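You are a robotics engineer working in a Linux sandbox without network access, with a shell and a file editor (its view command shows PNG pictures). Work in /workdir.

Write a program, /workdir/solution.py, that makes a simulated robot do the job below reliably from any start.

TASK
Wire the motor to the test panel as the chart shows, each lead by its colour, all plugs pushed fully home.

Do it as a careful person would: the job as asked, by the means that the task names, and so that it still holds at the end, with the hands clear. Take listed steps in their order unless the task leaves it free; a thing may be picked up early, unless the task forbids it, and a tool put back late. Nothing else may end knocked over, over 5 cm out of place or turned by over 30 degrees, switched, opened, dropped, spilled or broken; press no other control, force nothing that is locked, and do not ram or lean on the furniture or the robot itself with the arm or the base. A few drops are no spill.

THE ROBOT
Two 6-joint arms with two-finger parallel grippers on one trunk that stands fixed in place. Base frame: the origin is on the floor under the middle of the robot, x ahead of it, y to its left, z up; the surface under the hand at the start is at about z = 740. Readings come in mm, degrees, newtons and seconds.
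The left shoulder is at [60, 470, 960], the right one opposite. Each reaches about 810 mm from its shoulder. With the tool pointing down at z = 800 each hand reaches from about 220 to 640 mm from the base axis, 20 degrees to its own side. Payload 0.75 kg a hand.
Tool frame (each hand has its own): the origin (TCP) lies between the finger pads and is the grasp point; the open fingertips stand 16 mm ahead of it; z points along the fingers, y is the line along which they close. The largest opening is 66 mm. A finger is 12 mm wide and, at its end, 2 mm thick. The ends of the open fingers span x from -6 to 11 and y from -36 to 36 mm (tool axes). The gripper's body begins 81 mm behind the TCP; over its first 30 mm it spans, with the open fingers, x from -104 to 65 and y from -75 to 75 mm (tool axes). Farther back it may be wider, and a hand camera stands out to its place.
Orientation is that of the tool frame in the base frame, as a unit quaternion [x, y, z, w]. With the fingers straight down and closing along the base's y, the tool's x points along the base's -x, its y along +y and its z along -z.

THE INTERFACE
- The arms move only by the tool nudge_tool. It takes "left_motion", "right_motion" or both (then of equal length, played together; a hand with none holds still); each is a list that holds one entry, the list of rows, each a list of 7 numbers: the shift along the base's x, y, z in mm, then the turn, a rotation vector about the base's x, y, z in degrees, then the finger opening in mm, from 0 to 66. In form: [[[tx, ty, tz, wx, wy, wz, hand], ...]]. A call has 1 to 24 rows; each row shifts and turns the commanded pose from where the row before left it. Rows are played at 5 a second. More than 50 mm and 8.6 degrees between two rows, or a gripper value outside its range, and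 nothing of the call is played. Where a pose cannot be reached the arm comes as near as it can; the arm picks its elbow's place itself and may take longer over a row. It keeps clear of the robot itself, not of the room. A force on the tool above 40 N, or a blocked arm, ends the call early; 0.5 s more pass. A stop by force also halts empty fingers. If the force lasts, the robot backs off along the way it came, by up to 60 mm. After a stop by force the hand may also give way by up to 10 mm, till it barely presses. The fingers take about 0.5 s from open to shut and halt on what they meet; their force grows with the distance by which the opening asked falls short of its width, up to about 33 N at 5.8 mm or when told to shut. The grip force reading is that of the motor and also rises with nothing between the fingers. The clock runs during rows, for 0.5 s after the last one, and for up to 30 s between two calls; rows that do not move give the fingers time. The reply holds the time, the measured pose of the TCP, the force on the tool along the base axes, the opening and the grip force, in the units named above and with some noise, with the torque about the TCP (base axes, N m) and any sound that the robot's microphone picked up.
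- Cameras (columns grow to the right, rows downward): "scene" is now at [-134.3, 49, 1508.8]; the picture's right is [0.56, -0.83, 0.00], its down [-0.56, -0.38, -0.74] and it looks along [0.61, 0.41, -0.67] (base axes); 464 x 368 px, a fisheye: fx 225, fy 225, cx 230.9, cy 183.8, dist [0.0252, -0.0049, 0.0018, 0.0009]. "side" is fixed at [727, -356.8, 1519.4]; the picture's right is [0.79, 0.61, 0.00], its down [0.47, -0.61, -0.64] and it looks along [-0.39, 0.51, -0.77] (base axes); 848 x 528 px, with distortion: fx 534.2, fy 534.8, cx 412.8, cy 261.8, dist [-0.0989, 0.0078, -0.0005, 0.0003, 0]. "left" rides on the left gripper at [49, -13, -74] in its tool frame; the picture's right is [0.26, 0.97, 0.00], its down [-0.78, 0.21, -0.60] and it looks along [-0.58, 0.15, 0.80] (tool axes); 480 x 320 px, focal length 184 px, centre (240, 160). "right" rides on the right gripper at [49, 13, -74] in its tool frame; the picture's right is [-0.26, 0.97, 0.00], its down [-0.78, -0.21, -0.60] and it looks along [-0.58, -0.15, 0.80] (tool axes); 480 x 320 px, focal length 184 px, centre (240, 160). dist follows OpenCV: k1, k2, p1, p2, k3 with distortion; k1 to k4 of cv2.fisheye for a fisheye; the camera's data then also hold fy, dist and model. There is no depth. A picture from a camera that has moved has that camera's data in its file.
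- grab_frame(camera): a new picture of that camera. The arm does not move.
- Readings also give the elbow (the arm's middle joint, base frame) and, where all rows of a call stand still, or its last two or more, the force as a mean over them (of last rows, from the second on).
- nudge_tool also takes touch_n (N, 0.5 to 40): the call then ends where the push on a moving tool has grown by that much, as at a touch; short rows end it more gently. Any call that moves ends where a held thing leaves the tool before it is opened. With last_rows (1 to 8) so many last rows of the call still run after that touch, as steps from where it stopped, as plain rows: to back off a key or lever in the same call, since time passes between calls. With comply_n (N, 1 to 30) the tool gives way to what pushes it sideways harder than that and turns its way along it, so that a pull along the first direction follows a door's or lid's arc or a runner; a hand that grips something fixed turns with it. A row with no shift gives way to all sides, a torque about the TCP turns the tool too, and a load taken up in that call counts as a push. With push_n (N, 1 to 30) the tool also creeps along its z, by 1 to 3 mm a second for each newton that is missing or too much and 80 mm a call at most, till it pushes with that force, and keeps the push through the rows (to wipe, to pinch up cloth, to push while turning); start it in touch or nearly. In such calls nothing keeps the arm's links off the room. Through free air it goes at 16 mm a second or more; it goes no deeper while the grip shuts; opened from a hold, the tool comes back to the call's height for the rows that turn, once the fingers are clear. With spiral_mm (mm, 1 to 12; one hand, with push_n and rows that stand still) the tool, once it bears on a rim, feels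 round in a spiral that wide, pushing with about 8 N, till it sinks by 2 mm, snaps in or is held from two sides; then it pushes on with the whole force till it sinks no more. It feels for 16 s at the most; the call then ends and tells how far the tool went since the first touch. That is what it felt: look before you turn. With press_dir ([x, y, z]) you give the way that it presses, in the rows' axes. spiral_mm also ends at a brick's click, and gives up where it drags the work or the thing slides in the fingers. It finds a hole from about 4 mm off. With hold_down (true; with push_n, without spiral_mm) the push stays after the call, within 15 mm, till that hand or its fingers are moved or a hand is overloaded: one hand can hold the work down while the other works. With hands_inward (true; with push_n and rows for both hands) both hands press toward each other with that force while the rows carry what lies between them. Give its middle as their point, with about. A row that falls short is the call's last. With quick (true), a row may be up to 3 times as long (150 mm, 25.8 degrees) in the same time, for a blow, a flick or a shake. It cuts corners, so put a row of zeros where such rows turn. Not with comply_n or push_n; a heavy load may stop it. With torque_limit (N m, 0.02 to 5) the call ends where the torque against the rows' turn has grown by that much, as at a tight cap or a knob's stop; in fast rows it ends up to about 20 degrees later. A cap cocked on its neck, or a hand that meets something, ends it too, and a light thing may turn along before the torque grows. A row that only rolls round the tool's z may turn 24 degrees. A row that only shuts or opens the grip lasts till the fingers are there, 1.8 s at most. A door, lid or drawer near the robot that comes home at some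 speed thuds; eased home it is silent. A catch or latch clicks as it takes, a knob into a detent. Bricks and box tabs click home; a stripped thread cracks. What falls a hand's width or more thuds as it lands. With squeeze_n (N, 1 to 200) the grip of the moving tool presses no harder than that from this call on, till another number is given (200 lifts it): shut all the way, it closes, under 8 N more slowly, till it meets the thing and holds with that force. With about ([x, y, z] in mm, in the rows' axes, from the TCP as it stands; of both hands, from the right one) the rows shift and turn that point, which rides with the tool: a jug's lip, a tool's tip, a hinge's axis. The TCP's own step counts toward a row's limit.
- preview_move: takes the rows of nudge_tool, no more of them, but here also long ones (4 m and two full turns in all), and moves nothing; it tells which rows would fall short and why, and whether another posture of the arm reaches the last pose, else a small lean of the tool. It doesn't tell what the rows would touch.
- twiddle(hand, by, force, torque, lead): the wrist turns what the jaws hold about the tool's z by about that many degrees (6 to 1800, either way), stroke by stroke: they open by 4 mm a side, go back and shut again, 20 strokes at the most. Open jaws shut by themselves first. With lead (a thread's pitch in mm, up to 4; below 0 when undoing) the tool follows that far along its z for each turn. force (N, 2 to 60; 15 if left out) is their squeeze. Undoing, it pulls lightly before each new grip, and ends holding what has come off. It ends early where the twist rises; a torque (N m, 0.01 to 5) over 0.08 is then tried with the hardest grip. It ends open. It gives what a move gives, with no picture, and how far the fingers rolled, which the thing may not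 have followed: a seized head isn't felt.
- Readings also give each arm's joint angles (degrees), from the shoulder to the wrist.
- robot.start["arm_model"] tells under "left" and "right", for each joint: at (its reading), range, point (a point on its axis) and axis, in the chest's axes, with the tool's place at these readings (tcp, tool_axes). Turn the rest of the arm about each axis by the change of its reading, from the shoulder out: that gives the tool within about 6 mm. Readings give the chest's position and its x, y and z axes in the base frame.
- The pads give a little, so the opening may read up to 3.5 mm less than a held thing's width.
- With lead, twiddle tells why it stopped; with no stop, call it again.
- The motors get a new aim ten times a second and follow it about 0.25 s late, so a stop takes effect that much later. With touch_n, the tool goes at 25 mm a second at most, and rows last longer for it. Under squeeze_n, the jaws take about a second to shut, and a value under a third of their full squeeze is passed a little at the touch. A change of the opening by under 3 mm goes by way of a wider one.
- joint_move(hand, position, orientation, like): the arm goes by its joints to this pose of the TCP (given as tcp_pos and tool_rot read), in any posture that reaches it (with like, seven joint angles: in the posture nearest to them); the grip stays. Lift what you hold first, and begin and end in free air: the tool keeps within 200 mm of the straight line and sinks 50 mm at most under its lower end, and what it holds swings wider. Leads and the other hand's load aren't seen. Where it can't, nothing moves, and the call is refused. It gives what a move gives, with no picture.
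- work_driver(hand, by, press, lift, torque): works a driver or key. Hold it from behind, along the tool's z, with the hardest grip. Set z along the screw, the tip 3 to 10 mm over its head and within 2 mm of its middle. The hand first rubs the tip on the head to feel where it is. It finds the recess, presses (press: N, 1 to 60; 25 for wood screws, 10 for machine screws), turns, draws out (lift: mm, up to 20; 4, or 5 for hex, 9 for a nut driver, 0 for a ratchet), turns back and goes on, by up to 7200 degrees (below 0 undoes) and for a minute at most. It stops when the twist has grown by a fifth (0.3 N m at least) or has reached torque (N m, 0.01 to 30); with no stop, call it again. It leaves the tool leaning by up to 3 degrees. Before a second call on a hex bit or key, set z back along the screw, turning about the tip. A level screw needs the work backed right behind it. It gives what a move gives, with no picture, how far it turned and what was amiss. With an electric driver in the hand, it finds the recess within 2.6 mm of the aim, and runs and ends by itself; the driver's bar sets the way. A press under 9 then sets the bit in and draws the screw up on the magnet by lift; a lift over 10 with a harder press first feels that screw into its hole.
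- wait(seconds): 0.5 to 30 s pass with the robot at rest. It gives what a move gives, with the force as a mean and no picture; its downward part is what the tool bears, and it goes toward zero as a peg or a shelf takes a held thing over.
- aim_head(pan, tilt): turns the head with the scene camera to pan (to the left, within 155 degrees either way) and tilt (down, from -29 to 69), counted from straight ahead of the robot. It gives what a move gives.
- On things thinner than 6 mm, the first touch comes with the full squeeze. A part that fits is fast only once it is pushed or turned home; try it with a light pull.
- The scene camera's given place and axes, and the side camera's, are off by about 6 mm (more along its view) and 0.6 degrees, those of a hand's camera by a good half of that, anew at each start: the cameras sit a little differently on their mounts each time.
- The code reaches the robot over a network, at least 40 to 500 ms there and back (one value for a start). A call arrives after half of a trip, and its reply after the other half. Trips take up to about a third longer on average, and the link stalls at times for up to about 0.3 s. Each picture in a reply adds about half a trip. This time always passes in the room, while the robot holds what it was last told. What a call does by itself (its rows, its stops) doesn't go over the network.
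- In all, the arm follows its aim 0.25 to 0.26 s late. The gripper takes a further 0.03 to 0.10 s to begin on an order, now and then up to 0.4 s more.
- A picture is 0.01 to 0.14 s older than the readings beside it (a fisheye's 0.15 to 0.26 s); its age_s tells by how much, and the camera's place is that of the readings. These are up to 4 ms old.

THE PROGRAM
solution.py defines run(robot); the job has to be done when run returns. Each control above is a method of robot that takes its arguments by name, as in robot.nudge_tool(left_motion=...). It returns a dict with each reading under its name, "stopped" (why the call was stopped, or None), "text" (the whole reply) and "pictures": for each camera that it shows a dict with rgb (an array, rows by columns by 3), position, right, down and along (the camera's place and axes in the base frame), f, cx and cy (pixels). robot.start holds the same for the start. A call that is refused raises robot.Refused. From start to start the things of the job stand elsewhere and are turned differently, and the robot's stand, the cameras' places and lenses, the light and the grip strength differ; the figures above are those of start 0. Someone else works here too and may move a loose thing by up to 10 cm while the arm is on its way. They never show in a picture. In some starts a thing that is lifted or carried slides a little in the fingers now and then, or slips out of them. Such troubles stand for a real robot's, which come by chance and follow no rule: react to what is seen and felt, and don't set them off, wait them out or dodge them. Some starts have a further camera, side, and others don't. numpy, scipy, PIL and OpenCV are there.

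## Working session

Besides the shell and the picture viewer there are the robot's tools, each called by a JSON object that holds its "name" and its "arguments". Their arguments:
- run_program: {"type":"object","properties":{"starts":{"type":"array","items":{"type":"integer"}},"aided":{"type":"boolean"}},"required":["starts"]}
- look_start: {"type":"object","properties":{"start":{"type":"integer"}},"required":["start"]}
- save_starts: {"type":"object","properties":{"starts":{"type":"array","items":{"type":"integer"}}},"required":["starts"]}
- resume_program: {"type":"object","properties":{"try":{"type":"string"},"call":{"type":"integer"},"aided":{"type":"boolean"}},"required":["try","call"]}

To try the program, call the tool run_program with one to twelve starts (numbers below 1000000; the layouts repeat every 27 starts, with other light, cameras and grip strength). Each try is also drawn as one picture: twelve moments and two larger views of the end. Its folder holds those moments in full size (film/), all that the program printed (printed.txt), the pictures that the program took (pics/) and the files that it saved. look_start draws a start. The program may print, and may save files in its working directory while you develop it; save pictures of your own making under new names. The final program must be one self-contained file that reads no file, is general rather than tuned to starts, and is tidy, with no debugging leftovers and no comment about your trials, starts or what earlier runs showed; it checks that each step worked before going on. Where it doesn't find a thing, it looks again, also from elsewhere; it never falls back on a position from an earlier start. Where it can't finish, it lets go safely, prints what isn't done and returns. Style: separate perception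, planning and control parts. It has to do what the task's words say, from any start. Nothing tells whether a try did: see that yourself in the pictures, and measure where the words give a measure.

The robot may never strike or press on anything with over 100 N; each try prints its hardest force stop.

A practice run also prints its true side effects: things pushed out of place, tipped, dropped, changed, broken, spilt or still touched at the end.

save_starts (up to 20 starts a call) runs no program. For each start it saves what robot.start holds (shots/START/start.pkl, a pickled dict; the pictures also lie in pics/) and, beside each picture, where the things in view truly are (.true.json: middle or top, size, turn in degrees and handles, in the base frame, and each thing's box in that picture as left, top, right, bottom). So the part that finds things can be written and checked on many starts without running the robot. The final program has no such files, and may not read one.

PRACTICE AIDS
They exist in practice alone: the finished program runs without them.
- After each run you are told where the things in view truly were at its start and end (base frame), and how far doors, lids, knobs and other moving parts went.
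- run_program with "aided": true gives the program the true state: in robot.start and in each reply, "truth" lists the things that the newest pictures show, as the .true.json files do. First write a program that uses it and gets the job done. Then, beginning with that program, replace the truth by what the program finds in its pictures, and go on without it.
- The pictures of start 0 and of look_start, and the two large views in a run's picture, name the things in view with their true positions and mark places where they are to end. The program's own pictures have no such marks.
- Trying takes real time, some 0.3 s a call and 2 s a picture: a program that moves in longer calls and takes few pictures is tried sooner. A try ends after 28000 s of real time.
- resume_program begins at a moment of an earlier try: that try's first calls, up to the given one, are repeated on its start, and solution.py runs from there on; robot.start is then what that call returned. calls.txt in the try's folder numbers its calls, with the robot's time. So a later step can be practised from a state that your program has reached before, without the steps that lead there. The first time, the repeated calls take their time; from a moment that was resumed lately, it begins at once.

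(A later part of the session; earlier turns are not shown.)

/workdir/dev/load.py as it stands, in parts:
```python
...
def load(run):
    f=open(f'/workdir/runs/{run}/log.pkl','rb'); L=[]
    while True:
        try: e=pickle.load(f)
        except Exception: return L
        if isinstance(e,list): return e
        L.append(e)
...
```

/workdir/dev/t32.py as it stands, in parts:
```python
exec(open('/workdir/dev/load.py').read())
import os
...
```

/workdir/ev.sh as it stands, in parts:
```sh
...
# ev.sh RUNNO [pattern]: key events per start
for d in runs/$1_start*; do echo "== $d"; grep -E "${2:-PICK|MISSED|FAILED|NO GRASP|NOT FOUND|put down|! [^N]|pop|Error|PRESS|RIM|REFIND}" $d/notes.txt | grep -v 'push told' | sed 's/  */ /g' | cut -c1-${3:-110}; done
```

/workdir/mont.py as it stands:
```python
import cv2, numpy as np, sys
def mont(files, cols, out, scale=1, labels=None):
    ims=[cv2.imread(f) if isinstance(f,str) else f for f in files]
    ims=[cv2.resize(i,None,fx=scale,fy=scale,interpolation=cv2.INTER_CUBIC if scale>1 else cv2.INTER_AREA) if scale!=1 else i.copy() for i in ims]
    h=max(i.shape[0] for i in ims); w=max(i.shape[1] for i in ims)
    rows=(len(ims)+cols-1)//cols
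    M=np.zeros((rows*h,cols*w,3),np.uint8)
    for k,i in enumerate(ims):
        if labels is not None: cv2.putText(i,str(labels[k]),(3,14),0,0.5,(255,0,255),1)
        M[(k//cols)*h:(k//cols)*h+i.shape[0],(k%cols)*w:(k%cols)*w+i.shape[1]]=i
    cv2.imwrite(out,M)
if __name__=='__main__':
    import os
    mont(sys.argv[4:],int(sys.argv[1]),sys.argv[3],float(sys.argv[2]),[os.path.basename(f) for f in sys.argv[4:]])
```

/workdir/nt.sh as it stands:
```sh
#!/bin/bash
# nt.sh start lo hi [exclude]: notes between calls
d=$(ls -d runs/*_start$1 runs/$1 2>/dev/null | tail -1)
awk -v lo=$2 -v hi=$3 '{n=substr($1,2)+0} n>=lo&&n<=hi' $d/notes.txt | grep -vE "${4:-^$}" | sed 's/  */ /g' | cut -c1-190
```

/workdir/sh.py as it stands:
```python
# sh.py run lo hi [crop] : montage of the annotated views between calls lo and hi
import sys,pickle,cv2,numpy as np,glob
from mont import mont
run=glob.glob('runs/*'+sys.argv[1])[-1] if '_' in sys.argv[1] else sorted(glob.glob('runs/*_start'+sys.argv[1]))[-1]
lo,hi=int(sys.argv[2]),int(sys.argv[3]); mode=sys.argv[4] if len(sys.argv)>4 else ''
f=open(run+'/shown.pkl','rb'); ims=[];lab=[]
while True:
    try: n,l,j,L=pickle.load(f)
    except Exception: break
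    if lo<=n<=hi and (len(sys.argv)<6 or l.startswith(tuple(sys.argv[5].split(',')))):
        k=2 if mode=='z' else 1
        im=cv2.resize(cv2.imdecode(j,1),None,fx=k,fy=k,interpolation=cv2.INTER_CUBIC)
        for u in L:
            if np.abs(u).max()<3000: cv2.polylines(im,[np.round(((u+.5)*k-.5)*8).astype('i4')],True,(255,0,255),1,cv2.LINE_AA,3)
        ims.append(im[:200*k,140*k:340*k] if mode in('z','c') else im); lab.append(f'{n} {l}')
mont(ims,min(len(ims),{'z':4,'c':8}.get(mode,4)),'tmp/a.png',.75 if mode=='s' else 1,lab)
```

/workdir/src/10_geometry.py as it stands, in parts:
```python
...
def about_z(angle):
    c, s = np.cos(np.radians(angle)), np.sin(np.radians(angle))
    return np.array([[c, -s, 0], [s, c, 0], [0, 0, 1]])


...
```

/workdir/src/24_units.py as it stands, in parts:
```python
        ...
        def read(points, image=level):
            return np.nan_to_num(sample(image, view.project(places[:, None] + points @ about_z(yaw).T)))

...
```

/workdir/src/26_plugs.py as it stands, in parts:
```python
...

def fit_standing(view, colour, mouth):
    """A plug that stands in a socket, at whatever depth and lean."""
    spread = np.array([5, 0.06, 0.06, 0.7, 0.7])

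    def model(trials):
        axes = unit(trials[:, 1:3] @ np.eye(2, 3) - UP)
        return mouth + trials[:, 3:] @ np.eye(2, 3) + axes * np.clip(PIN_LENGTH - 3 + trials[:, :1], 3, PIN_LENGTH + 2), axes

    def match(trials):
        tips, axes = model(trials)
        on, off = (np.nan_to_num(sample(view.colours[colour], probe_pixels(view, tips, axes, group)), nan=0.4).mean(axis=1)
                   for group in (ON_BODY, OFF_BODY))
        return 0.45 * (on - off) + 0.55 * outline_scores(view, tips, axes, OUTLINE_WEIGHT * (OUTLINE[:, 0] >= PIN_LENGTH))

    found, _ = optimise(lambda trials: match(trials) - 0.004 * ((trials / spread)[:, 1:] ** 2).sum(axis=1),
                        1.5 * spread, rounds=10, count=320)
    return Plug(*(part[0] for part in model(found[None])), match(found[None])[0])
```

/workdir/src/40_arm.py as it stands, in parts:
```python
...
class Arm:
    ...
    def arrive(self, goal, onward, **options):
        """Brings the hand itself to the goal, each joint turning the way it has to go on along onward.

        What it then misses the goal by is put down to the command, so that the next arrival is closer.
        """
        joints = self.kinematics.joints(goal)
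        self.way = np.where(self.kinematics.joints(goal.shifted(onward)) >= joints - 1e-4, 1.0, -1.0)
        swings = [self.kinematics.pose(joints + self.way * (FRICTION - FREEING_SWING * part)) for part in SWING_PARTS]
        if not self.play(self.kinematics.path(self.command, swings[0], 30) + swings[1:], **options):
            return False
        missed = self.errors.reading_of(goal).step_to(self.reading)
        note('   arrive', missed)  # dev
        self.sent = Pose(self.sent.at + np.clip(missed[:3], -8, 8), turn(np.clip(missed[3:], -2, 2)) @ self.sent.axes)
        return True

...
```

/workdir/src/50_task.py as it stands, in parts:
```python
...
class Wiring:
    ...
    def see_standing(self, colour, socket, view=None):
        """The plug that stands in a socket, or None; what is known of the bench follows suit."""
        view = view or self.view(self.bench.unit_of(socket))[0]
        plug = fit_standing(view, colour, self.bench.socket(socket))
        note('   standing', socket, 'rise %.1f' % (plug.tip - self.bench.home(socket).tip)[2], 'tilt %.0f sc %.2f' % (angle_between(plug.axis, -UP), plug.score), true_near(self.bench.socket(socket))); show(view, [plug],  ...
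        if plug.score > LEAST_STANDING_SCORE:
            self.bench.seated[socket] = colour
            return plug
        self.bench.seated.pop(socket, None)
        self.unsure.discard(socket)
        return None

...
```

View /workdir/tmp/a.png

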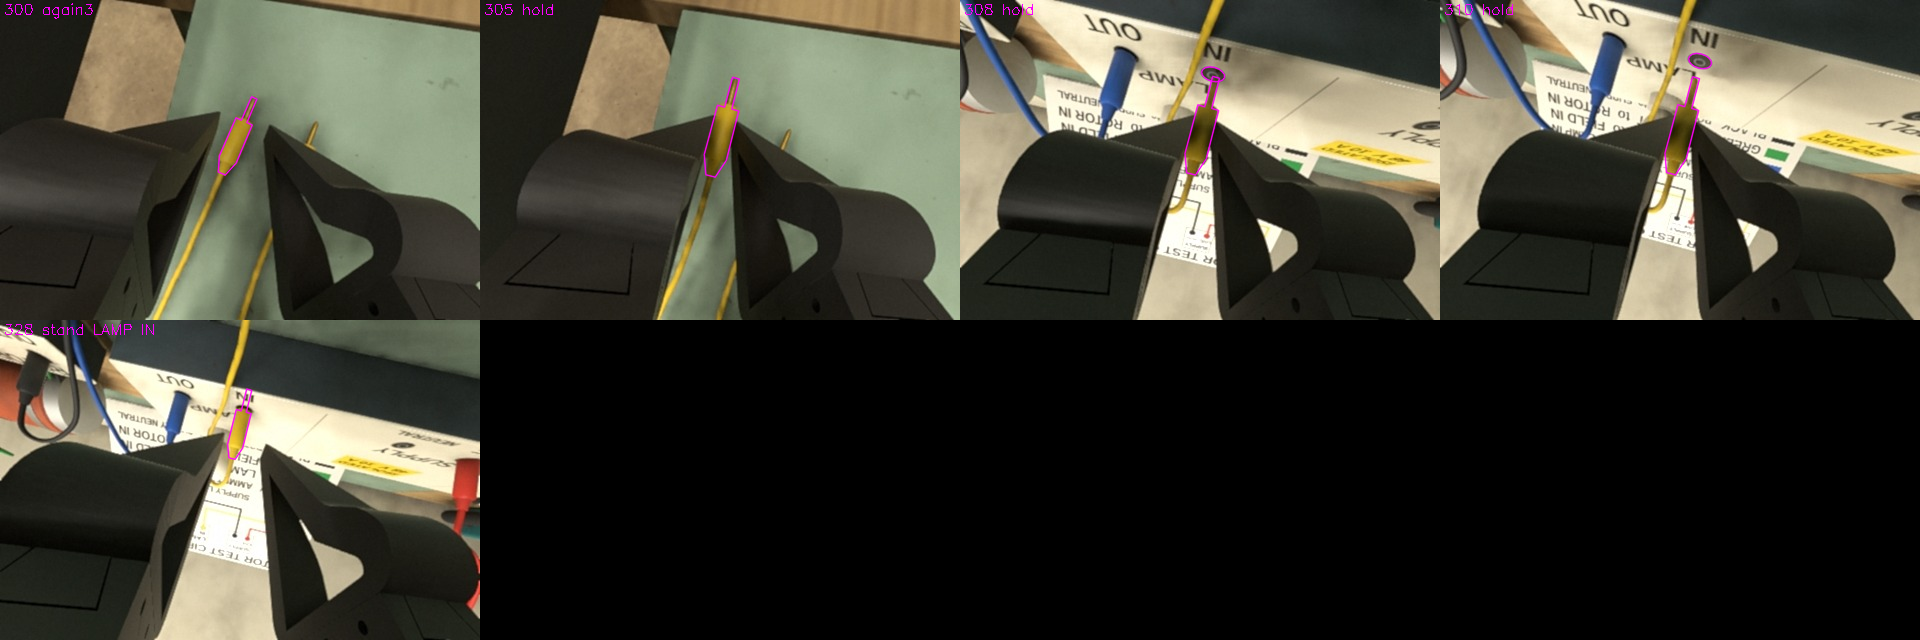

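```bash
cd /workdir && cat > dev/t33.py <<'E'
# per insertion: hold 'through' by prior, by vision, and what the socket says
exec(open('/workdir/dev/load.py').read())
import re,os
num=lambda s:np.array([float(x) for x in re.findall(r'-?\d+\.?\d*',s)])
def thr(p,s): s=np.radians(s); return -p[0]*np.cos(s)+p[2]*np.sin(s)
for d in sorted(glob.glob(f'/workdir/runs/{sys.argv[1]}_start*')):
    rows=[];H=[];M=[]
    for l in open(d+'/notes.txt'):
        if ']' not in l: continue
        n=l[1:l.index(' ')]; b=l[l.index(']')+1:].strip()
        if b.startswith('pick'): st=num(b)[:3]
        if b.startswith('feel'): beh=num(b)[2]
        if b.startswith('shut'): v=num(b); w=v[0]; mid=v[4:7]; H=[]; rim=0
        if b.startswith('hold'): v=num(b); H.append(v)
        if b.startswith('insert'): hd=num(b)[-1] if len(num(b)) else 0
        if b.startswith('miss'): M=[]
        if b.startswith('RIM'): rim+=1
        if b.startswith('move'): M.append(num(b))
        if b.startswith('PUSHED'): what=b.split()[1:]; 
        if b.startswith('FAILED') and rim: print(d[-1],n,b,st,'beh',beh,'w',w,'prior %.1f'%thr(mid,H[0][4]),'vis',np.array([thr(h[1:4],h[5]) for h in H]).round(1),'rim',rim); M=[]
        if b.startswith('standing') and M:
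            t=num(b[b.index('true'):]); M=np.array(M); R=about_z(hd); I=M[M[:,6]<-5]
            e=((I[:,10:13]-t[:3])@R)[:,:2]-I[:,4:6]
            print(d[-1],n,what[0][0],what[1][:3],what[-1][0],'%d,%d'%tuple(st[:2]),'beh %.0f'%beh,'w',w,'prior %.1f'%thr(mid,H[0][4]),'vis %.1f %.1f'%tuple(thr(h[1:4],h[5]) for h in (H[0],H[-1])),'sc %.2f'%H[-1][8],'err',e.mean(0).round(1),'tilt %.0f'%I[:,13].mean(),'n',len(M),'F %.0f'%M[:,9].max(),'rim',rim); M=[]
E
python3 dev/t33.py 014 | sed 's/  */ /g'
```

```text
0 56 l red T 50,0 beh 4 w 10.4 prior 8.0 vis 8.7 8.9 sc 0.68 err [0.1 0. ] tilt 0 n 8 F 16 rim 0
0 89 FAILED red SUPPLY LIVE [ 50. -15. 0.] beh 2.4 w 10.6 prior 4.5 vis [5. 6.6 6.2 6. 5.6 5.4] rim 1
0 119 l red T 50,0 beh 0 w 10.7 prior 4.7 vis 4.6 4.5 sc 0.65 err [-0.4 0.3] tilt 1 n 8 F 16 rim 0
0 146 l gre T 50,12 beh 4 w 10.6 prior 9.4 vis 11.2 11.4 sc 0.69 err [-0.9 -0. ] tilt 2 n 6 F 15 rim 0
0 187 r gre T 56,0 beh -0 w 10.6 prior 4.8 vis 4.9 5.3 sc 0.62 err [ 0.5 -0.7] tilt 2 n 8 F 15 rim 1
0 226 r blu T 56,-12 beh 2 w 10.3 prior 11.4 vis 12.7 13.3 sc 0.63 err [ 1.4 -1.1] tilt 4 n 12 F 23 rim 0
0 290 r bla T 50,0 beh 4 w 10.4 prior 7.7 vis 8.9 8.8 sc 0.55 err [-0.1 -0.2] tilt 0 n 8 F 9 rim 0
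0 328 l yel F 50,12 beh 2 w 10.7 prior 10.0 vis 11.2 14.5 sc 0.60 err [2.2 0.5] tilt 5 n 14 F 24 rim 0
0 358 l bla T 56,22 beh 3 w 10.2 prior 12.0 vis 16.0 16.8 sc 0.62 err [0.2 0.2] tilt 2 n 6 F 11 rim 0
0 389 l yel T 50,0 beh 3 w 10.6 prior 7.6 vis 8.0 8.3 sc 0.61 err [-0.9 0.2] tilt 1 n 6 F 11 rim 0
0 438 r blu T 56,0 beh 2 w 10.6 prior 8.5 vis 9.4 9.7 sc 0.65 err [-0.6 -0.8] tilt 1 n 7 F 12 rim 0
1 58 l red T 56,-12 beh 3 w 10.9 prior 12.1 vis 12.8 14.2 sc 0.61 err [0.3 0.7] tilt 3 n 11 F 20 rim 0
1 89 l red T 50,-45 beh -0 w 10.6 prior 5.1 vis 5.0 5.5 sc 0.63 err [0.2 0.5] tilt 1 n 11 F 10 rim 0
1 118 r gre T 50,0 beh 3 w 10.2 prior 7.6 vis 7.6 8.8 sc 0.58 err [ 0.8 -0.6] tilt 1 n 7 F 12 rim 0
1 147 r gre T 56,-30 beh 0 w 10.6 prior 5.4 vis 5.2 4.4 sc 0.63 err [ 0.2 -0.4] tilt 1 n 7 F 16 rim 0
1 174 l blu T 50,0 beh 2 w 10.6 prior 7.6 vis 7.9 7.8 sc 0.66 err [1.2 0.4] tilt 2 n 7 F 17 rim 0
1 200 l bla T 50,0 beh 6 w 10.6 prior 14.1 vis 14.8 15.0 sc 0.54 err [0.5 0.1] tilt 3 n 7 F 16 rim 0
1 235 l yel T 50,12 beh 4 w 10.6 prior 8.7 vis 11.5 11.5 sc 0.64 err [1.5 0.2] tilt 4 n 10 F 19 rim 0
1 261 l bla T 62,12 beh 2 w 10.6 prior 9.9 vis 12.3 13.0 sc 0.66 err [ 1.4 -0.5] tilt 2 n 7 F 10 rim 0
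1 290 l yel T 50,0 beh 3 w 10.6 prior 7.6 vis 9.1 10.2 sc 0.57 err [-0.1 0.3] tilt 2 n 7 F 14 rim 0
2 54 l red T 56,-12 beh 3 w 10.4 prior 11.6 vis 11.5 12.6 sc 0.67 err [0.8 0.3] tilt 2 n 8 F 12 rim 0
2 90 l red T 50,-12 beh 4 w 10.7 prior 8.7 vis 11.7 12.9 sc 0.69 err [-0.7 -0.2] tilt 0 n 7 F 12 rim 1
2 120 r gre T 50,0 beh 3 w 10.3 prior 7.3 vis 6.3 6.6 sc 0.59 err [-0.3 -0.4] tilt 0 n 6 F 10 rim 0
2 148 r gre T 50,0 beh 1 w 10.4 prior 4.0 vis 3.4 4.1 sc 0.66 err [-0.2 0.2] tilt 1 n 6 F 9 rim 0
2 176 r blu T 50,0 beh 3 w 10.6 prior 7.2 vis 7.2 7.1 sc 0.62 err [0.1 0.1] tilt 0 n 7 F 10 rim 0
2 223 r bla T 50,0 beh 4 w 10.4 prior 7.6 vis 8.1 7.8 sc 0.47 err [0.1 0.2] tilt 0 n 9 F 10 rim 2
2 264 l yel F 50,12 beh 4 w 10.7 prior 8.7 vis 10.7 10.2 sc 0.50 err [-0.4 0.1] tilt 1 n 14 F 24 rim 0
2 318 l bla T 62,22 beh 4 w 10.4 prior 12.6 vis 15.3 15.9 sc 0.62 err [-1.4 -0. ] tilt 2 n 7 F 14 rim 0
2 346 l yel T 50,0 beh 3 w 10.4 prior 7.9 vis 9.0 9.2 sc 0.65 err [-0.4 -0.1] tilt 1 n 7 F 13 rim 0
2 414 FAILED blue FIELD IN [50. 0. 0.] beh 1.3 w 10.7 prior 7.6 vis [8.7 8.8 8.5 8.4 8. 8. ] rim 1
2 444 r blu T 56,12 beh 3 w 10.4 prior 10.9 vis 11.0 10.9 sc 0.57 err [-0.4 -0.1] tilt 1 n 7 F 12 rim 0
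3 62 l red T 50,0 beh 3 w 10.6 prior 7.9 vis 7.9 7.6 sc 0.53 err [-0.7 -0.1] tilt 0 n 6 F 8 rim 1
3 99 l red T 50,15 beh -1 w 10.7 prior 5.2 vis 5.7 6.3 sc 0.52 err [0.1 0.3] tilt 1 n 9 F 14 rim 0
3 128 r gre T 50,0 beh 4 w 10.7 prior 7.5 vis 7.9 8.0 sc 0.66 err [-0.2 -0.4] tilt 1 n 7 F 10 rim 0
3 158 r gre T 62,12 beh 1 w 10.4 prior 7.1 vis 7.1 5.9 sc 0.67 err [-0.5 -0.3] tilt 0 n 6 F 11 rim 0
3 229 FAILED blue LAMP OUT [50. 0. 0.] beh 2.5 w 10.7 prior 7.6 vis [9.7 7.9 8. 8. 7.4 7. 7. 6.1 6.8 6.8] rim 8
3 267 r blu T 50,12 beh 3 w 10.4 prior 9.1 vis 11.9 9.8 sc 0.56 err [-0.8 0.1] tilt 2 n 7 F 15 rim 1
3 312 r bla T 56,0 beh 3 w 10.4 prior 8.4 vis 8.4 8.2 sc 0.56 err [-0.8 0.1] tilt 1 n 7 F 9 rim 2
3 368 r yel T 50,12 beh 3 w 10.7 prior 9.5 vis 12.5 11.9 sc 0.67 err [0.4 0. ] tilt 2 n 7 F 16 rim 0
4 54 l red T 50,0 beh 2 w 10.4 prior 7.5 vis 7.9 7.5 sc 0.63 err [0.6 0.3] tilt 2 n 7 F 10 rim 0
4 87 l red T 50,-30 beh 2 w 10.4 prior 6.2 vis 3.1 3.3 sc 0.65 err [ 0. -0.2] tilt 0 n 7 F 9 rim 1
4 124 r gre T 56,12 beh 3 w 10.4 prior 10.0 vis 12.8 13.3 sc 0.69 err [1.4 0.2] tilt 2 n 12 F 15 rim 0
4 155 r gre T 50,30 beh 0 w 10.7 prior 5.3 vis 3.9 5.5 sc 0.67 err [-0.3 0.2] tilt 2 n 9 F 12 rim 0
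4 183 r blu T 50,0 beh 2 w 10.4 prior 7.2 vis 9.0 9.0 sc 0.70 err [0.3 0.1] tilt 2 n 7 F 12 rim 0
4 211 r bla T 50,0 beh 4 w 10.4 prior 7.5 vis 9.1 9.1 sc 0.52 err [-0.4 0.4] tilt 2 n 7 F 14 rim 0
4 246 l yel T 50,0 beh 4 w 10.7 prior 8.1 vis 8.7 6.7 sc 0.66 err [ 0.2 -0.1] tilt 3 n 9 F 16 rim 0
4 276 r bla T 56,0 beh 3 w 10.4 prior 8.3 vis 10.1 9.4 sc 0.58 err [ 0.3 -0. ] tilt 2 n 7 F 13 rim 0
4 307 l yel T 62,0 beh 4 w 10.7 prior 9.3 vis 8.9 8.8 sc 0.64 err [-0.4 0.1] tilt 0 n 7 F 10 rim 0
4 404 r blu T 62,12 beh 2 w 11.4 prior 10.0 vis 11.5 12.0 sc 0.62 err [0.1 0.7] tilt 1 n 7 F 11 rim 1
5 53 l red T 56,-22 beh 4 w 10.5 prior 13.1 vis 13.5 13.9 sc 0.64 err [ 0.3 -0.6] tilt 2 n 8 F 15 rim 0
5 86 l red T 50,-45 beh -0 w 10.1 prior 4.6 vis 3.9 6.4 sc 0.66 err [1.1 0.2] tilt 3 n 7 F 11 rim 0
5 114 r gre T 50,0 beh 2 w 10.5 prior 7.5 vis 7.5 7.5 sc 0.63 err [-1.1 -0.1] tilt 1 n 7 F 13 rim 0
5 145 r gre T 50,45 beh -0 w 10.5 prior 8.9 vis 7.4 9.3 sc 0.68 err [-0.4 -0.2] tilt 0 n 7 F 10 rim 0
5 216 FAILED blue LAMP OUT [50. 0. 12.] beh 3.5 w 10.5 prior 7.6 vis [10.6 8.4 8.4 8.4 7.9 8.1 8.1 8.2 8.2 8.4] rim 8
5 246 r blu T 50,0 beh 3 w 10.5 prior 6.6 vis 5.9 5.7 sc 0.67 err [-0.1 -0.1] tilt 0 n 6 F 9 rim 0
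5 290 r bla T 62,-22 beh 3 w 10.5 prior 10.7 vis 12.9 12.5 sc 0.53 err [-0.6 -0.4] tilt 0 n 7 F 9 rim 2
5 326 l yel T 50,0 beh 2 w 10.5 prior 7.5 vis 7.9 8.9 sc 0.60 err [0.7 0.5] tilt 4 n 8 F 15 rim 0
5 366 r bla T 62,0 beh 4 w 10.5 prior 9.1 vis 9.2 9.3 sc 0.67 err [-0.3 -0.4] tilt 1 n 10 F 17 rim 1
5 396 l yel T 50,0 beh 2 w 10.5 prior 7.8 vis 9.0 9.9 sc 0.60 err [ 0.2 -0. ] tilt 2 n 6 F 12 rim 0
5 560 r blu F 50,0 beh 5 w 10.5 prior 7.0 vis 9.8 6.9 sc 0.51 err [-0.7 0.1] tilt 0 n 11 F 30 rim 0
6 55 l red T 50,0 beh 3 w 10.5 prior 7.7 vis 7.8 9.3 sc 0.65 err [1.4 0.5] tilt 2 n 8 F 15 rim 0
6 85 l red T 62,-22 beh 4 w 10.8 prior 12.3 vis 14.6 16.0 sc 0.69 err [0.6 0.3] tilt 2 n 8 F 15 rim 0
6 115 r gre T 62,12 beh 2 w 10.5 prior 10.1 vis 10.7 11.2 sc 0.62 err [-0.6 0.5] tilt 2 n 7 F 10 rim 0
6 168 r gre T 62,0 beh -0 w 10.8 prior 6.3 vis 7.5 6.1 sc 0.67 err [0. 0.6] tilt 1 n 9 F 14 rim 3
6 212 l blu T 50,0 beh 4 w 10.5 prior 7.4 vis 9.6 9.5 sc 0.63 err [1. 0.1] tilt 3 n 18 F 15 rim 0
6 375 l yel F 50,0 beh 4 w 10.8 prior 7.8 vis 8.7 9.8 sc 0.66 err [ 1.8 -0.2] tilt 5 n 13 F 24 rim 0
6 418 l bla T 56,-22 beh 3 w 10.5 prior 8.8 vis 14.1 14.0 sc 0.62 err [-1.5 -0.7] tilt 1 n 6 F 11 rim 2
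6 447 l yel T 62,0 beh 3 w 10.8 prior 9.8 vis 10.9 11.2 sc 0.67 err [-0.3 -0. ] tilt 1 n 8 F 12 rim 0
6 590 r blu T 50,0 beh 3 w 10.8 prior 7.5 vis 5.9 5.5 sc 0.61 err [-0.7 0.9] tilt 1 n 7 F 11 rim 0
6 670 r bla T 50,0 beh 4 w 10.5 prior 7.4 vis 7.3 7.4 sc 0.48 err [-0.9 0.2] tilt 1 n 6 F 15 rim 0
7 55 l red T 50,0 beh 4 w 10.1 prior 7.8 vis 7.8 8.2 sc 0.67 err [-0.2 -0.2] tilt 1 n 7 F 13 rim 0
7 83 l red T 50,-30 beh -0 w 10.4 prior 4.5 vis 5.3 5.5 sc 0.64 err [0.2 0.3] tilt 1 n 8 F 12 rim 0
7 113 r gre T 50,0 beh 4 w 10.4 prior 7.6 vis 9.4 8.6 sc 0.67 err [-0.5 0.4] tilt 2 n 7 F 16 rim 0
7 140 r gre T 50,-15 beh 1 w 10.4 prior 5.2 vis 5.2 5.1 sc 0.66 err [-0.5 0.3] tilt 1 n 6 F 9 rim 0
7 171 r blu T 50,0 beh 4 w 10.4 prior 7.8 vis 9.3 8.7 sc 0.69 err [0.2 0.4] tilt 1 n 9 F 10 rim 0
7 206 r bla T 50,0 beh 4 w 10.4 prior 7.7 vis 7.8 8.3 sc 0.57 err [-0.9 -0. ] tilt 1 n 10 F 10 rim 0
7 236 l yel T 50,12 beh 3 w 10.4 prior 9.1 vis 11.8 11.7 sc 0.62 err [1.4 0.6] tilt 3 n 7 F 12 rim 0
7 280 r bla T 62,0 beh 3 w 10.4 prior 9.4 vis 7.3 7.1 sc 0.67 err [-0.1 0.4] tilt 3 n 9 F 18 rim 1
7 310 l yel T 50,-12 beh 2 w 10.8 prior 9.6 vis 12.4 13.1 sc 0.60 err [0.7 0.9] tilt 2 n 9 F 14 rim 0
7 344 r blu T 50,-12 beh 3 w 10.1 prior 9.8 vis 14.2 12.9 sc 0.62 err [-0.2 0.4] tilt 2 n 8 F 14 rim 0
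```

```bash
cd /workdir && cat > pk.py <<'E'
# pk.py mode run:n,n run:n ... : chosen annotated views (nearest at or before n); mode f (full) | c (crop) | z (zoomed crop) | s; capital = no outlines
import sys,pickle,cv2,numpy as np,glob
from mont import mont
mode=sys.argv[1]; ims=[];lab=[]
for a in sys.argv[2:]:
    r,ns=a.split(':'); run=glob.glob('runs/*'+r)[-1] if '_' in r else sorted(glob.glob('runs/*_start'+r))[-1]
    f=open(run+'/shown.pkl','rb'); S=[]
    while True:
        try: S.append(pickle.load(f))
        except Exception: break
    for m in ns.split(','):
        n,l,j,L=[s for s in S if s[0]<=int(m)][-1]; k=2 if mode in 'zZ' else 1
        im=cv2.resize(cv2.imdecode(j,1),None,fx=k,fy=k,interpolation=cv2.INTER_CUBIC)
        for u in L*mode.islower():
            if np.abs(u).max()<3000: cv2.polylines(im,[np.round(((u+.5)*k-.5)*8).astype('i4')],True,(255,0,255),1,cv2.LINE_AA,3)
        ims.append(im[10*k:190*k,150*k:330*k] if mode in 'zcZC' else im); lab.append(f'{r[-2:]}:{n} {l}')
mont(ims,min(len(ims),{'z':4,'c':8,'f':3}.get(mode.lower(),4)),'tmp/a.png',.75 if mode in 'sS' else 1,lab)
E
python3 pk.py f 2:246,264 5:546,560 3:200 5:190; ./nt.sh 014_start2 254 262 'fit |arrive' | cut -c1-110;  ./nt.sh 014_start5 550 560 'fit |arrive'| cut -c1-110; ./nt.sh 014_start3 176 200 'fit |arrive'| cut -c1-140;
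```

```text
[254 419s] move [-0.6 0.7 18.2 13.3] at [ -0.3 -0.1 -17.3] F [ 1.7 -1. 16.7] true [460. 50. 797.] 0
[255 421s] move [-0.5 0.7 19.8 17.5] at [ -0.2 0.2 -17.4] F [-0.5 0.1 21. ] true [460. 50. 797.] 0
[256 422s] move [-0.4 0.7 19.9 21.8] at [ 0.6 -0.3 -18.2] F [-3.3 0.9 22.5] true [460. 50. 797.] 1
[257 424s] move [-0.7 -0.7 20.7 22. ] at [ 0.6 0.1 -19. ] F [-2.2 3.5 21.5] true [460. 50. 797.] 1
[258 425s] move [-0.9 2.3 21.5 22. ] at [ 0.7 -0.1 -19.1] F [ 0.1 -2.8 22.1] true [460. 50. 797.] 1
[259 426s] move [-2.7 0.8 21.6 22. ] at [ 0.6 -0.1 -19.2] F [ 0.8 -0.2 24.4] true [460. 50. 797.] 1
[260 427s] move [ 0. 0.8 21.7 22. ] at [ 0.6 -0.1 -19.4] F [-2.6 0.7 23.3] true [460. 50. 797.] 1
[550 850s] move [-0.3 0. 13.9 6.1] at [ 0.7 -0. -13.8] F [ 1.7 0.5 10.4] true [ 473. -269. 799.] 0
[551 852s] move [-0.5 0. 16.3 10.1] at [ 0.5 0.1 -14.9] F [ 5.4 -1.3 18.4] true [ 473. -269. 798.] 0
[552 853s] move [-0.7 -0. 17.4 18. ] at [ 0.8 -0.2 -15.1] F [-0.3 -0.3 22.2] true [ 473. -269. 798.] 0
[553 854s] move [-1.1 -1.5 17.6 21.9] at [ 0.9 0. -15.1] F [-0.7 2. 27.8] true [ 473. -269. 798.] 0
[554 855s] move [-1.4 1.5 17.6 22. ] at [ 0.8 -0.4 -15.1] F [-3. -1.9 25.6] true [ 473. -269. 797.] 0
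[555 856s] move [-3.2 0.2 17.6 22. ] at [ 0.9 -0.2 -15.2] F [ 2.7 0.1 27.9] true [ 473. -269. 797.] 0
[556 857s] move [-0.6 0.2 17.7 22. ] at [ 0.8 -0.2 -15.1] F [-3.2 0.8 29.6] true [ 473. -269. 797.] 0
[559 860s] PUSHED right blue FIELD IN False
[560 860s] standing FIELD IN rise 2.6 tilt 2 sc 0.65 true [ 473. -269. 798.] 0
[560 860s] PRESS blue FIELD IN
[560 860s] HOME blue FIELD IN
[177 306s] hold w 10.6 tip [29.1 -0.1 33.9] slant 50.7->51.0 along 0.0 across -0.0 sc 0.69 true [ 610. -100. 825.] tilt 0 err [ 1.6 2.3 -1. 
[177 306s] miss [ 0.8 0.6 12. ] tilt 1.4
[178 308s] move [ 0. 0. -4. 0.] at [ 0.4 -0.1 4.6] F [-1. -0.1 2.5] true [ 610. -100. 818.] 1
[179 309s] move [-0.2 0. 3. 0. ] at [-0.3 -0.4 -1.3] F [ 0.4 -2.6 3.8] true [ 610. -100. 812.] 1
[180 310s] move [-0.2 0. 6. 1. ] at [-0.5 -0.5 -1.6] F [6.9 3.8 7.6] true [ 610. -100. 811.] 1
[180 310s] RIM blue LAMP OUT
[181 314s] move [ 0. 0. -8. 0.] at [ 2.6 1.2 -3.6] F [-7.4 -5.9 -7.5] true [ 608. -101. 810.] 3
[183 316s] hold w 10.7 tip [28.2 0.6 34.9] slant 51.0->49.2 along -0.0 across 1.3 sc 0.67 true [607. -96. 825.] tilt 4 err [ 2.4 2.5 -0.7]
[183 316s] miss [ 1.5 -4.5 12.3] tilt 2.2
[184 318s] move [ 0. 0. -4. 0.] at [0.6 0.1 4.2] F [9. 8.8 2.5] true [ 609. -100. 817.] 2
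[185 320s] move [-0.2 -0. 3. 0. ] at [-0.2 0. -1.2] F [-1.7 -1.9 3.1] true [ 610. -100. 812.] 2
[186 321s] move [-0.2 -0. 6. 1. ] at [-0.4 -0. -1.5] F [5.8 4.6 6.4] true [ 610. -100. 812.] 2
[186 321s] RIM blue LAMP OUT
[187 325s] move [ 0. 0. -8. 0.] at [ 2.6 0.8 -1.7] F [-1.3 -0.1 -5.1] true [ 608. -100. 812.] 4
[189 327s] hold w 10.7 tip [26.6 0.4 36.9] slant 49.2->45.1 along 0.1 across 2.6 sc 0.69 true [609. -98. 827.] tilt 4 err [ 1.9 2.9 -1.1]
[189 327s] miss [-1. -2.2 14. ] tilt 4.0
[190 329s] move [ 2. 0. -4. 0.] at [1.8 1.3 3.7] F [9.8 8.3 1.7] true [ 608. -101. 817.] 1
[191 331s] move [ 2.1 -0.5 3. 0. ] at [ 1.7 0.3 -1.1] F [-1.7 -2.1 3. ] true [ 608. -100. 812.] 0
[192 332s] move [ 2.1 -0.5 6. 1. ] at [ 1.2 0.2 -1.7] F [7.5 6.7 6.8] true [ 609. -100. 812.] 1
[192 332s] RIM blue LAMP OUT
[193 336s] move [ 2. 0. -8. 0.] at [ 4.6 2.6 -0.8] F [-3. -1.6 -3.8] true [ 606. -102. 813.] 1
[195 338s] hold w 10.6 tip [26.1 0.3 37.4] slant 45.1->43.8 along -0.0 across 0.7 sc 0.65 true [607. -97. 825.] tilt 2 err [ 2.6 2.1 -1. ]
[195 338s] miss [ 1.6 -2.3 12. ] tilt 1.3
[196 340s] move [-2. 0. -4. 0.] at [-1.7 0.8 2.9] F [10.2 8.4 3. ] true [ 612. -101. 816.] 0
[197 342s] move [-2.1 -0.3 3. 0. ] at [-3.4 0.1 -0.4] F [10.1 9.6 4.1] true [ 613. -100. 813.] 0
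[198 343s] move [-2.1 -0.3 6. 1. ] at [-4.2 -0.4 -0.4] F [ 0.2 -0.3 7.5] true [ 614. -100. 813.] 1
[198 343s] RIM blue LAMP OUT
[199 347s] move [-2. 0. -8. 0.] at [ 0.9 1. -1.5] F [ 0.2 0.6 -4.6] true [ 610. -101. 812.] 1
```

View /workdir/tmp/a.png

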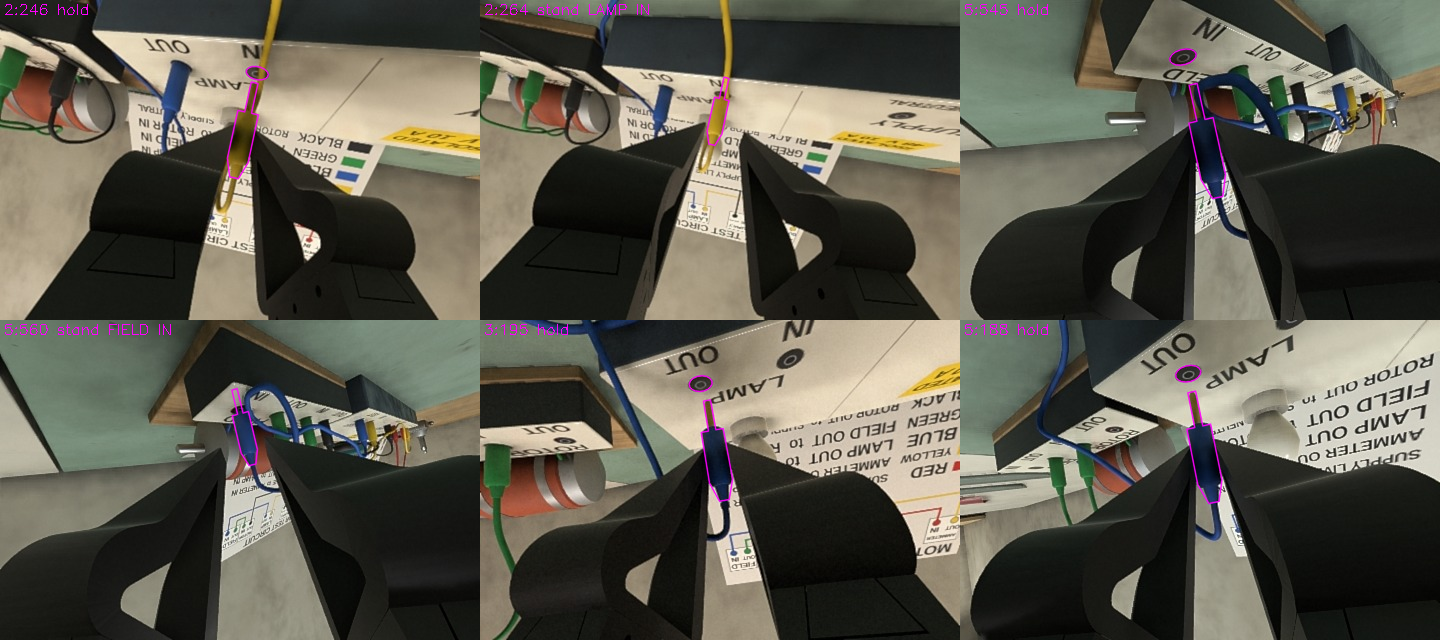

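```bash
cd /workdir && for d in runs/014_start*; do echo "== $d"; grep -E "PICK|hold|insert|put down|FAILED|fit .* False|! [^N]" $d/notes.txt | grep -B4 FAILED | grep -v -E "^--|FAILED" | sed -E 's/  */ /g; s/ err .*//; s/along.*sc /sc /; s/np.float64|array//g; s/(\.[0-9])[0-9]{4,}/\1/g' | tr '\n' '|' | sed 's/put down/\nPD/g' | cut -c1-330; echo; done
```

```text
== runs/014_start0
[81 126s] hold w 10.6 tip [41.9 -0.5 32.2] slant 58.9->58.5 sc 0.74 true [510. 276. 846.] tilt 1|[83 128s] fit panel False 18/39 [0. 0. 0. 0. 0. 0.] []|[83 128s] hold w 10.6 tip [41.8 -0.4 32.4] slant 58.5->58.1 sc 0.74 true [510. 274. 858.] tilt 1|[83 128s] 
PD (([425. , 310. , 748.9]), (36.7))|[248 415s] hold w 10.4 tip [23.2 -4.6 41.4] slant 50.9->45.3 sc 0.63 true [ 288. -120. 774.] tilt 90|[248 415s] insert ROTOR OUT 144.4|[251 423s] hold w 10.4 tip [22.4 -2.6 42.5] slant 45.3->42.5 sc 0.32 true [498. -64. 822.] tilt 9|[251 423s] 
PD (([425., 10., 746.]), (1.2))|[392 669s] PICK blue FIELD IN right (105, 12, 0) (12, 12) [452.3 -49.9 746. ]|[404 688s] hold w 10.6 tip [33.7 -0.2 11. ] slant 93.1->91.6 sc 0.60 true [440. -55. 769.] tilt 79|[404 688s] insert FIELD IN None|[404 688s] 
PD (([ 365., -140., 746.]), (-66.6))|

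== runs/014_start1

== runs/014_start2
[269 471s] PICK black SUPPLY NEUTRAL right (90, 0, 0) (12, 12) [ 346.2 -283.8 746. ]|[282 492s] hold w 10.7 tip [34.4 0.1 12. ] slant 89.2->87.8 sc 0.56 true [ 340. -294. 779.] tilt 91|[282 492s] insert SUPPLY NEUTRAL None|[282 492s] 
PD (([285., -90., 746.]), (-109.9))|[368 642s] hold w 10.6 tip [35.2 0.5 26.9] slant 66.2->66.2 sc 0.66 true [ 444. -240. 836.] tilt 0|[370 645s] hold w 10.6 tip [35.6 0.7 26. ] slant 66.2->67.4 sc 0.62 true [ 443. -239. 846.] tilt 0|[372 647s] hold w 10.6 tip [35.3 0.6 26.7] slant 67.4->66.6 sc 0.63 true [ 444. -240. 857.] tilt
PD (([ 365., -215., 746.]), (-31.4))|[406 703s] fit motor False 25/40 [0. 0. 0. 0. 0. 0.] [0.5]|[406 703s] hold w 10.6 tip [31.2 0.3 35.8] slant 51.3->50.8 sc 0.62 true [ 444. -240. 846.] tilt 1|[408 706s] hold w 10.6 tip [31.3 0.3 35.8] slant 50.8->50.9 sc 0.64 true [ 444. -240. 855.] tilt 1|[408 706s] 
PD (([ 385., -115., 746.]), (-33.4))|

== runs/014_start3
[207 361s] hold w 10.7 tip [24.4 0.5 38.8] slant 44.0->39.8 sc 0.67 true [609. -98. 824.] tilt 4|[213 372s] hold w 10.6 tip [24.6 -0.1 38.8] slant 39.8->40.9 sc 0.64 true [608. -99. 823.] tilt 1|[219 385s] hold w 10.6 tip [24.6 -0.1 38.6] slant 40.9->41.1 sc 0.64 true [608. -98. 827.] tilt 1|[223 394s] 
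PD (([ 530.7, -115. , 746. ]), (-8.8))|[315 562s] PICK yellow LAMP IN left (75, 0, 0) (12, 12) [353.7 235.1 746. ]|[328 583s] hold w 10.6 tip [36. -0.3 20. ] slant 74.3->74.6 sc 0.66 true [352. 242. 778.] tilt 91|[328 583s] insert LAMP IN None|[328 583s] 
PD (([371.1, 110. , 746.1]), (59.2))|

== runs/014_start4
[327 543s] hold w 9.9 tip [31.4 -2.7 36.6] slant 56.6->63.6 sc 0.58 true [ 560. -322. 824.] tilt 0|[329 546s] hold w 9.9 tip [29.7 -3.1 39.7] slant 63.6->58.5 sc 0.60 true [ 559. -322. 825.] tilt 7|[331 549s] hold w 9.9 tip [31.5 -2.7 36.8] slant 58.5->63.5 sc 0.62 true [ 559. -321. 825.] tilt 2|[331 549s] 
PD (([ 481., -290., 746.]), (83.9))|[360 598s] fit motor False 30/37 [0. 0. 0. 0. 0. 0.] [0.8]|[360 598s] hold w 10.7 tip [26.5 0.2 33.4] slant 50.5->50.8 sc 0.60 true [ 559. -322. 846.] tilt 1|[362 601s] hold w 10.7 tip [26.7 0.2 33.1] slant 50.8->51.4 sc 0.60 true [ 559. -323. 855.] tilt 1|[362 601s] 
PD (([ 441., -265., 746.]), (-70.0))|

== runs/014_start5
[194 301s] hold w 10.5 tip [28.4 0.1 33.2] slant 51.2->51.3 sc 0.66 true [458. -48. 828.] tilt 0|[200 311s] hold w 10.5 tip [28.4 0.1 33.1] slant 51.3->51.5 sc 0.68 true [459. -49. 826.] tilt 1|[206 320s] hold w 10.5 tip [28.4 0. 33.1] slant 51.5->51.8 sc 0.69 true [459. -48. 826.] tilt 1|[210 328s] 
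PD (([ 405., -115., 746.]), (-35.7))|[416 646s] hold w 10.5 tip [32.5 0.8 32.2] slant 61.5->61.1 sc 0.69 true [ 474. -270. 836.] tilt 0|[418 649s] hold w 10.5 tip [32.4 0.7 32.5] slant 61.1->60.6 sc 0.65 true [ 473. -270. 845.] tilt 0|[420 651s] hold w 10.5 tip [33.1 0.8 31. ] slant 60.6->63.2 sc 0.68 true [ 472. -270. 855.] til
PD (([ 385., -240., 746.]), (90.9))|[445 689s] hold w 10.5 tip [29.9 0. 33.7] slant 51.4->51.5 sc 0.61 true [ 473. -269. 835.] tilt 0|[447 692s] hold w 10.5 tip [31.1 0.2 32.1] slant 51.5->55.3 sc 0.62 true [ 473. -270. 847.] tilt 0|[449 694s] hold w 10.5 tip [29.8 0.1 33.7] slant 55.3->51.7 sc 0.66 true [ 473. -269. 856.] tilt 
PD (([ 385., -190., 746.]), (-5.3))|[477 740s] hold w 10.5 tip [28.1 -0.2 31.3] slant 48.2->48.1 sc 0.66 true [ 473. -270. 836.] tilt 1|[479 742s] hold w 10.5 tip [28.1 -0.2 31.3] slant 48.1->47.8 sc 0.65 true [ 472. -269. 846.] tilt 0|[481 745s] hold w 10.1 tip [28.2 -0.2 31.1] slant 47.8->48.2 sc 0.69 true [ 473. -270. 856.] t
PD (([ 405. , -240. , 748.3]), (79.6))|[508 786s] hold w 10.5 tip [34.1 0.1 26.4] slant 62.6->62.0 sc 0.61 true [ 473. -270. 836.] tilt 0|[510 788s] hold w 10.5 tip [34.1 0.1 26.4] slant 62.0->61.9 sc 0.58 true [ 473. -269. 846.] tilt 0|[512 791s] hold w 10.5 tip [34.1 0.1 26.4] slant 61.9->62.1 sc 0.58 true [ 472. -271. 855.] t
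PD (([ 365. , -240. , 747.4]), (-38.6))|

== runs/014_start6
[226 342s] hold w 10.5 tip [27.5 -0.2 34.1] slant 50.6->52.4 sc 0.65 true [371. -54. 770.] tilt 90|[226 342s] insert ROTOR OUT -205.4|[229 350s] hold w 10.5 tip [27.4 -0.2 34.5] slant 52.4->51.9 sc 0.44 true [554. -56. 819.] tilt 1|[229 350s] 
PD (([415.5, 10. , 746. ]), (-94.4))|[248 384s] hold w 10.5 tip [26.1 -1.3 40. ] slant 49.7->47.5 sc 0.63 true [417. -74. 765.] tilt 89|[248 384s] insert ROTOR OUT -205.8|[251 391s] hold w 10.5 tip [26.2 -1.3 40. ] slant 47.5->47.0 sc 0.38 true [557. -58. 817.] tilt 1|[251 391s] 
PD (([475.3, -15. , 746. ]), (-14.6))|[275 441s] hold w 10.5 tip [26.4 0.5 36.9] slant 50.1->49.4 sc 0.55 true [476. -13. 768.] tilt 87|[275 441s] insert ROTOR OUT -185.7|[279 451s] hold w 10.8 tip [26.4 0.1 36.7] slant 49.4->48.9 sc 0.47 true [562. -61. 826.] tilt 2|[279 451s] 
PD (([ 495.3, -115. , 746. ]), (-23.8))|[303 489s] hold w 10.8 tip [30.7 0.1 32.6] slant 49.7->48.9 sc 0.69 true [ 498. -123. 772.] tilt 80|[303 489s] insert ROTOR OUT -165.4|[307 498s] hold w 10.8 tip [30.9 -0.2 32.3] slant 48.9->49.6 sc 0.33 true [560. -60. 822.] tilt 2|[307 498s] 
PD (([455.3, -65. , 748.4]), (1.0))|[326 527s] hold w 10.5 tip [29.7 -0.9 35. ] slant 49.8->52.3 sc 0.65 true [469. -74. 772.] tilt 92|[326 527s] insert ROTOR OUT -175.5|[330 536s] hold w 10.8 tip [29.4 -0.8 35.8] slant 52.3->51.6 sc 0.46 true [558. -59. 821.] tilt 2|[330 536s] 
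PD (([ 435.3, -140. , 746. ]), (-33.4))|[450 741s] PICK blue FIELD IN left (75, 0, -12) (12, 12) [466.4 177.7 746. ]|[463 762s] hold w 10.8 tip [32.6 -0.3 20.6] slant 73.6->74.0 sc 0.58 true [463. 180. 771.] tilt 91|[463 762s] insert FIELD IN None|[463 762s] 
PD (([335.6, 60. , 746. ]), (103.8))|[488 806s] hold w 10.8 tip [31.1 0.3 36.1] slant 53.8->53.8 sc 0.67 true [ 595. -193. 837.] tilt 1|[490 808s] hold w 10.8 tip [31. 0.3 36.2] slant 53.8->53.6 sc 0.68 true [ 592. -192. 845.] tilt 0|[492 811s] hold w 10.8 tip [31. 0.3 36.2] slant 53.6->53.7 sc 0.66 true [ 594. -195. 858.] tilt 
PD (([ 495.5, -165. , 746. ]), (78.5))|[519 852s] hold w 10.5 tip [34.2 0. 28.1] slant 60.3->60.7 sc 0.66 true [ 594. -195. 836.] tilt 0|[521 854s] hold w 10.5 tip [35.1 0.2 26.5] slant 60.7->63.6 sc 0.67 true [ 594. -193. 847.] tilt 0|[523 857s] hold w 10.5 tip [34.2 0.1 28.1] slant 63.6->60.6 sc 0.71 true [ 594. -193. 857.] ti
PD (([ 475.5, -115. , 746.9]), (-7.9))|[549 901s] hold w 10.5 tip [27.1 0. 35.5] slant 51.3->51.1 sc 0.63 true [ 594. -193. 836.] tilt 1|[551 904s] hold w 10.5 tip [27.1 0.1 35.6] slant 51.1->50.9 sc 0.64 true [ 594. -193. 846.] tilt 0|[553 907s] hold w 10.5 tip [27.1 0. 35.5] slant 50.9->51.1 sc 0.63 true [ 597. -194. 858.] til
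PD (([ 475.5, -115. , 746. ]), (-25.0))|[628 1081s] hold w 10.5 tip [27.6 0.2 35.4] slant 49.6->50.2 sc 0.63 true [336. 81. 777.] tilt 89|[628 1081s] insert ROTOR OUT -205.7|[631 1088s] hold w 10.8 tip [27.7 0.1 35.3] slant 50.2->50.4 sc 0.41 true [556. -55. 813.] tilt 1|[631 1088s] 
PD (([475.2, -15. , 746. ]), (-16.7))|

== runs/014_start7
```

```bash
cd /workdir && ./nt.sh 014_start1 291 323 'arrive|fit ' | cut -c1-150; python3 sh.py 014_start1 292 312 s
```

```text
[293 462s] blue [429.5 120.4 754.7] hd 88 dip 26 sc 0.63 bu 0.00 room 8 8 true [429. 124. 754.] tilt 63 err [ 0.6 0.9 -1.5]
[295 465s] blue [428.9 120.6 756.2] hd 86 dip 28 sc 0.58 bu 0.00 room 20 16 true [429. 124. 754.] tilt 63 err [ 0.2 1. -0.1]
[295 465s] PICK blue FIELD IN right (50, -75, 12) (12, 12) [428.9 120.6 756.2]
[298 477s] blue [429.7 119.1 755.2] hd 87 dip 27 sc 0.68 bu 0.00 room 8 8 true [429. 124. 754.] tilt 63 err [ 0.9 -0.5 -1.1]
[298 477s] pick (50, -60, 12) (6, 12) moved 2.5 twist 14.7
[300 486s] blue [429.1 120.5 753.4] hd 88 dip 24 sc 0.67 bu 0.00 room 8 8 true [429. 124. 753.] tilt 66 err [ 0.2 1.1 -1.6]
[300 486s] pick (50, -60, 12) (6, 12) moved 2.4 twist 3.5
[301 492s] trim was [ 6. -0.6 -4.8] now [0.6 0.2 0.3] False
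[302 494s] feel 19.2 of 20.2: behind 0.8 [ -7.9 -14.7 4.4]
[303 494s] feel 21.7 of 20.2: behind 1.0 [ -8.9 -14.4 4.9]
[303 494s] down [ 2.3 -2. 1.2] F [ -8.9 -14.4 4.9]
[304 496s] shut 0.0 F [ -8.8 -10.1 5.6] middle [-7.1 4.4 18.1]
[307 499s] MISSED blue
[309 506s] blue [429.7 126.4 751.4] hd 102 dip -30 sc 0.65 bu 0.00 room 20 20 true [429. 131. 752.] tilt 68 err [-0.2 -0.4 1.9]
[311 510s] blue [428.6 126.1 756.8] hd 89 dip 25 sc 0.56 bu 0.09 room 20 20 true [429. 131. 752.] tilt 68 err [-0.3 -0.3 2.7]
[311 510s] PICK blue FIELD IN right (50, -45, 0) (6, 12) [428.6 126.1 756.8]
[314 519s] blue [430. 126.5 751.7] hd 90 dip 21 sc 0.68 bu 0.00 room 8 8 true [429. 131. 752.] tilt 68 err [ 0.9 0.2 -2.1]
[314 519s] pick (50, -60, 12) (6, 12) moved 6.5 twist 19.1
[316 528s] blue [429.5 127.6 752.3] hd 90 dip 22 sc 0.70 bu 0.00 room 8 8 true [429. 131. 752.] tilt 68 err [ 0.5 1.3 -1.6]
[316 528s] pick (50, -60, 12) (6, 12) moved 1.3 twist 1.1
[317 535s] trim was [ 6. 2.7 -1.6] now [1.4 1.2 0.1] False
[318 536s] feel 20.2 of 21.2: behind 0.9 [ -7.4 -11.8 5.4]
[319 537s] feel 22.7 of 21.2: behind 1.5 [ -7.8 -12.5 5.9]
[319 537s] down [ 2.8 -2. 0.7] F [ -7.8 -12.5 5.9]
[320 538s] shut 11.2 F [ -9. -14. 7.] middle [-2.7 2.1 16.3]
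[321 539s] ! stopped in row 4 (right hand): the held thing left the tool; the commanded pose is now the measured one None []
[322 540s] MISSED blue
```

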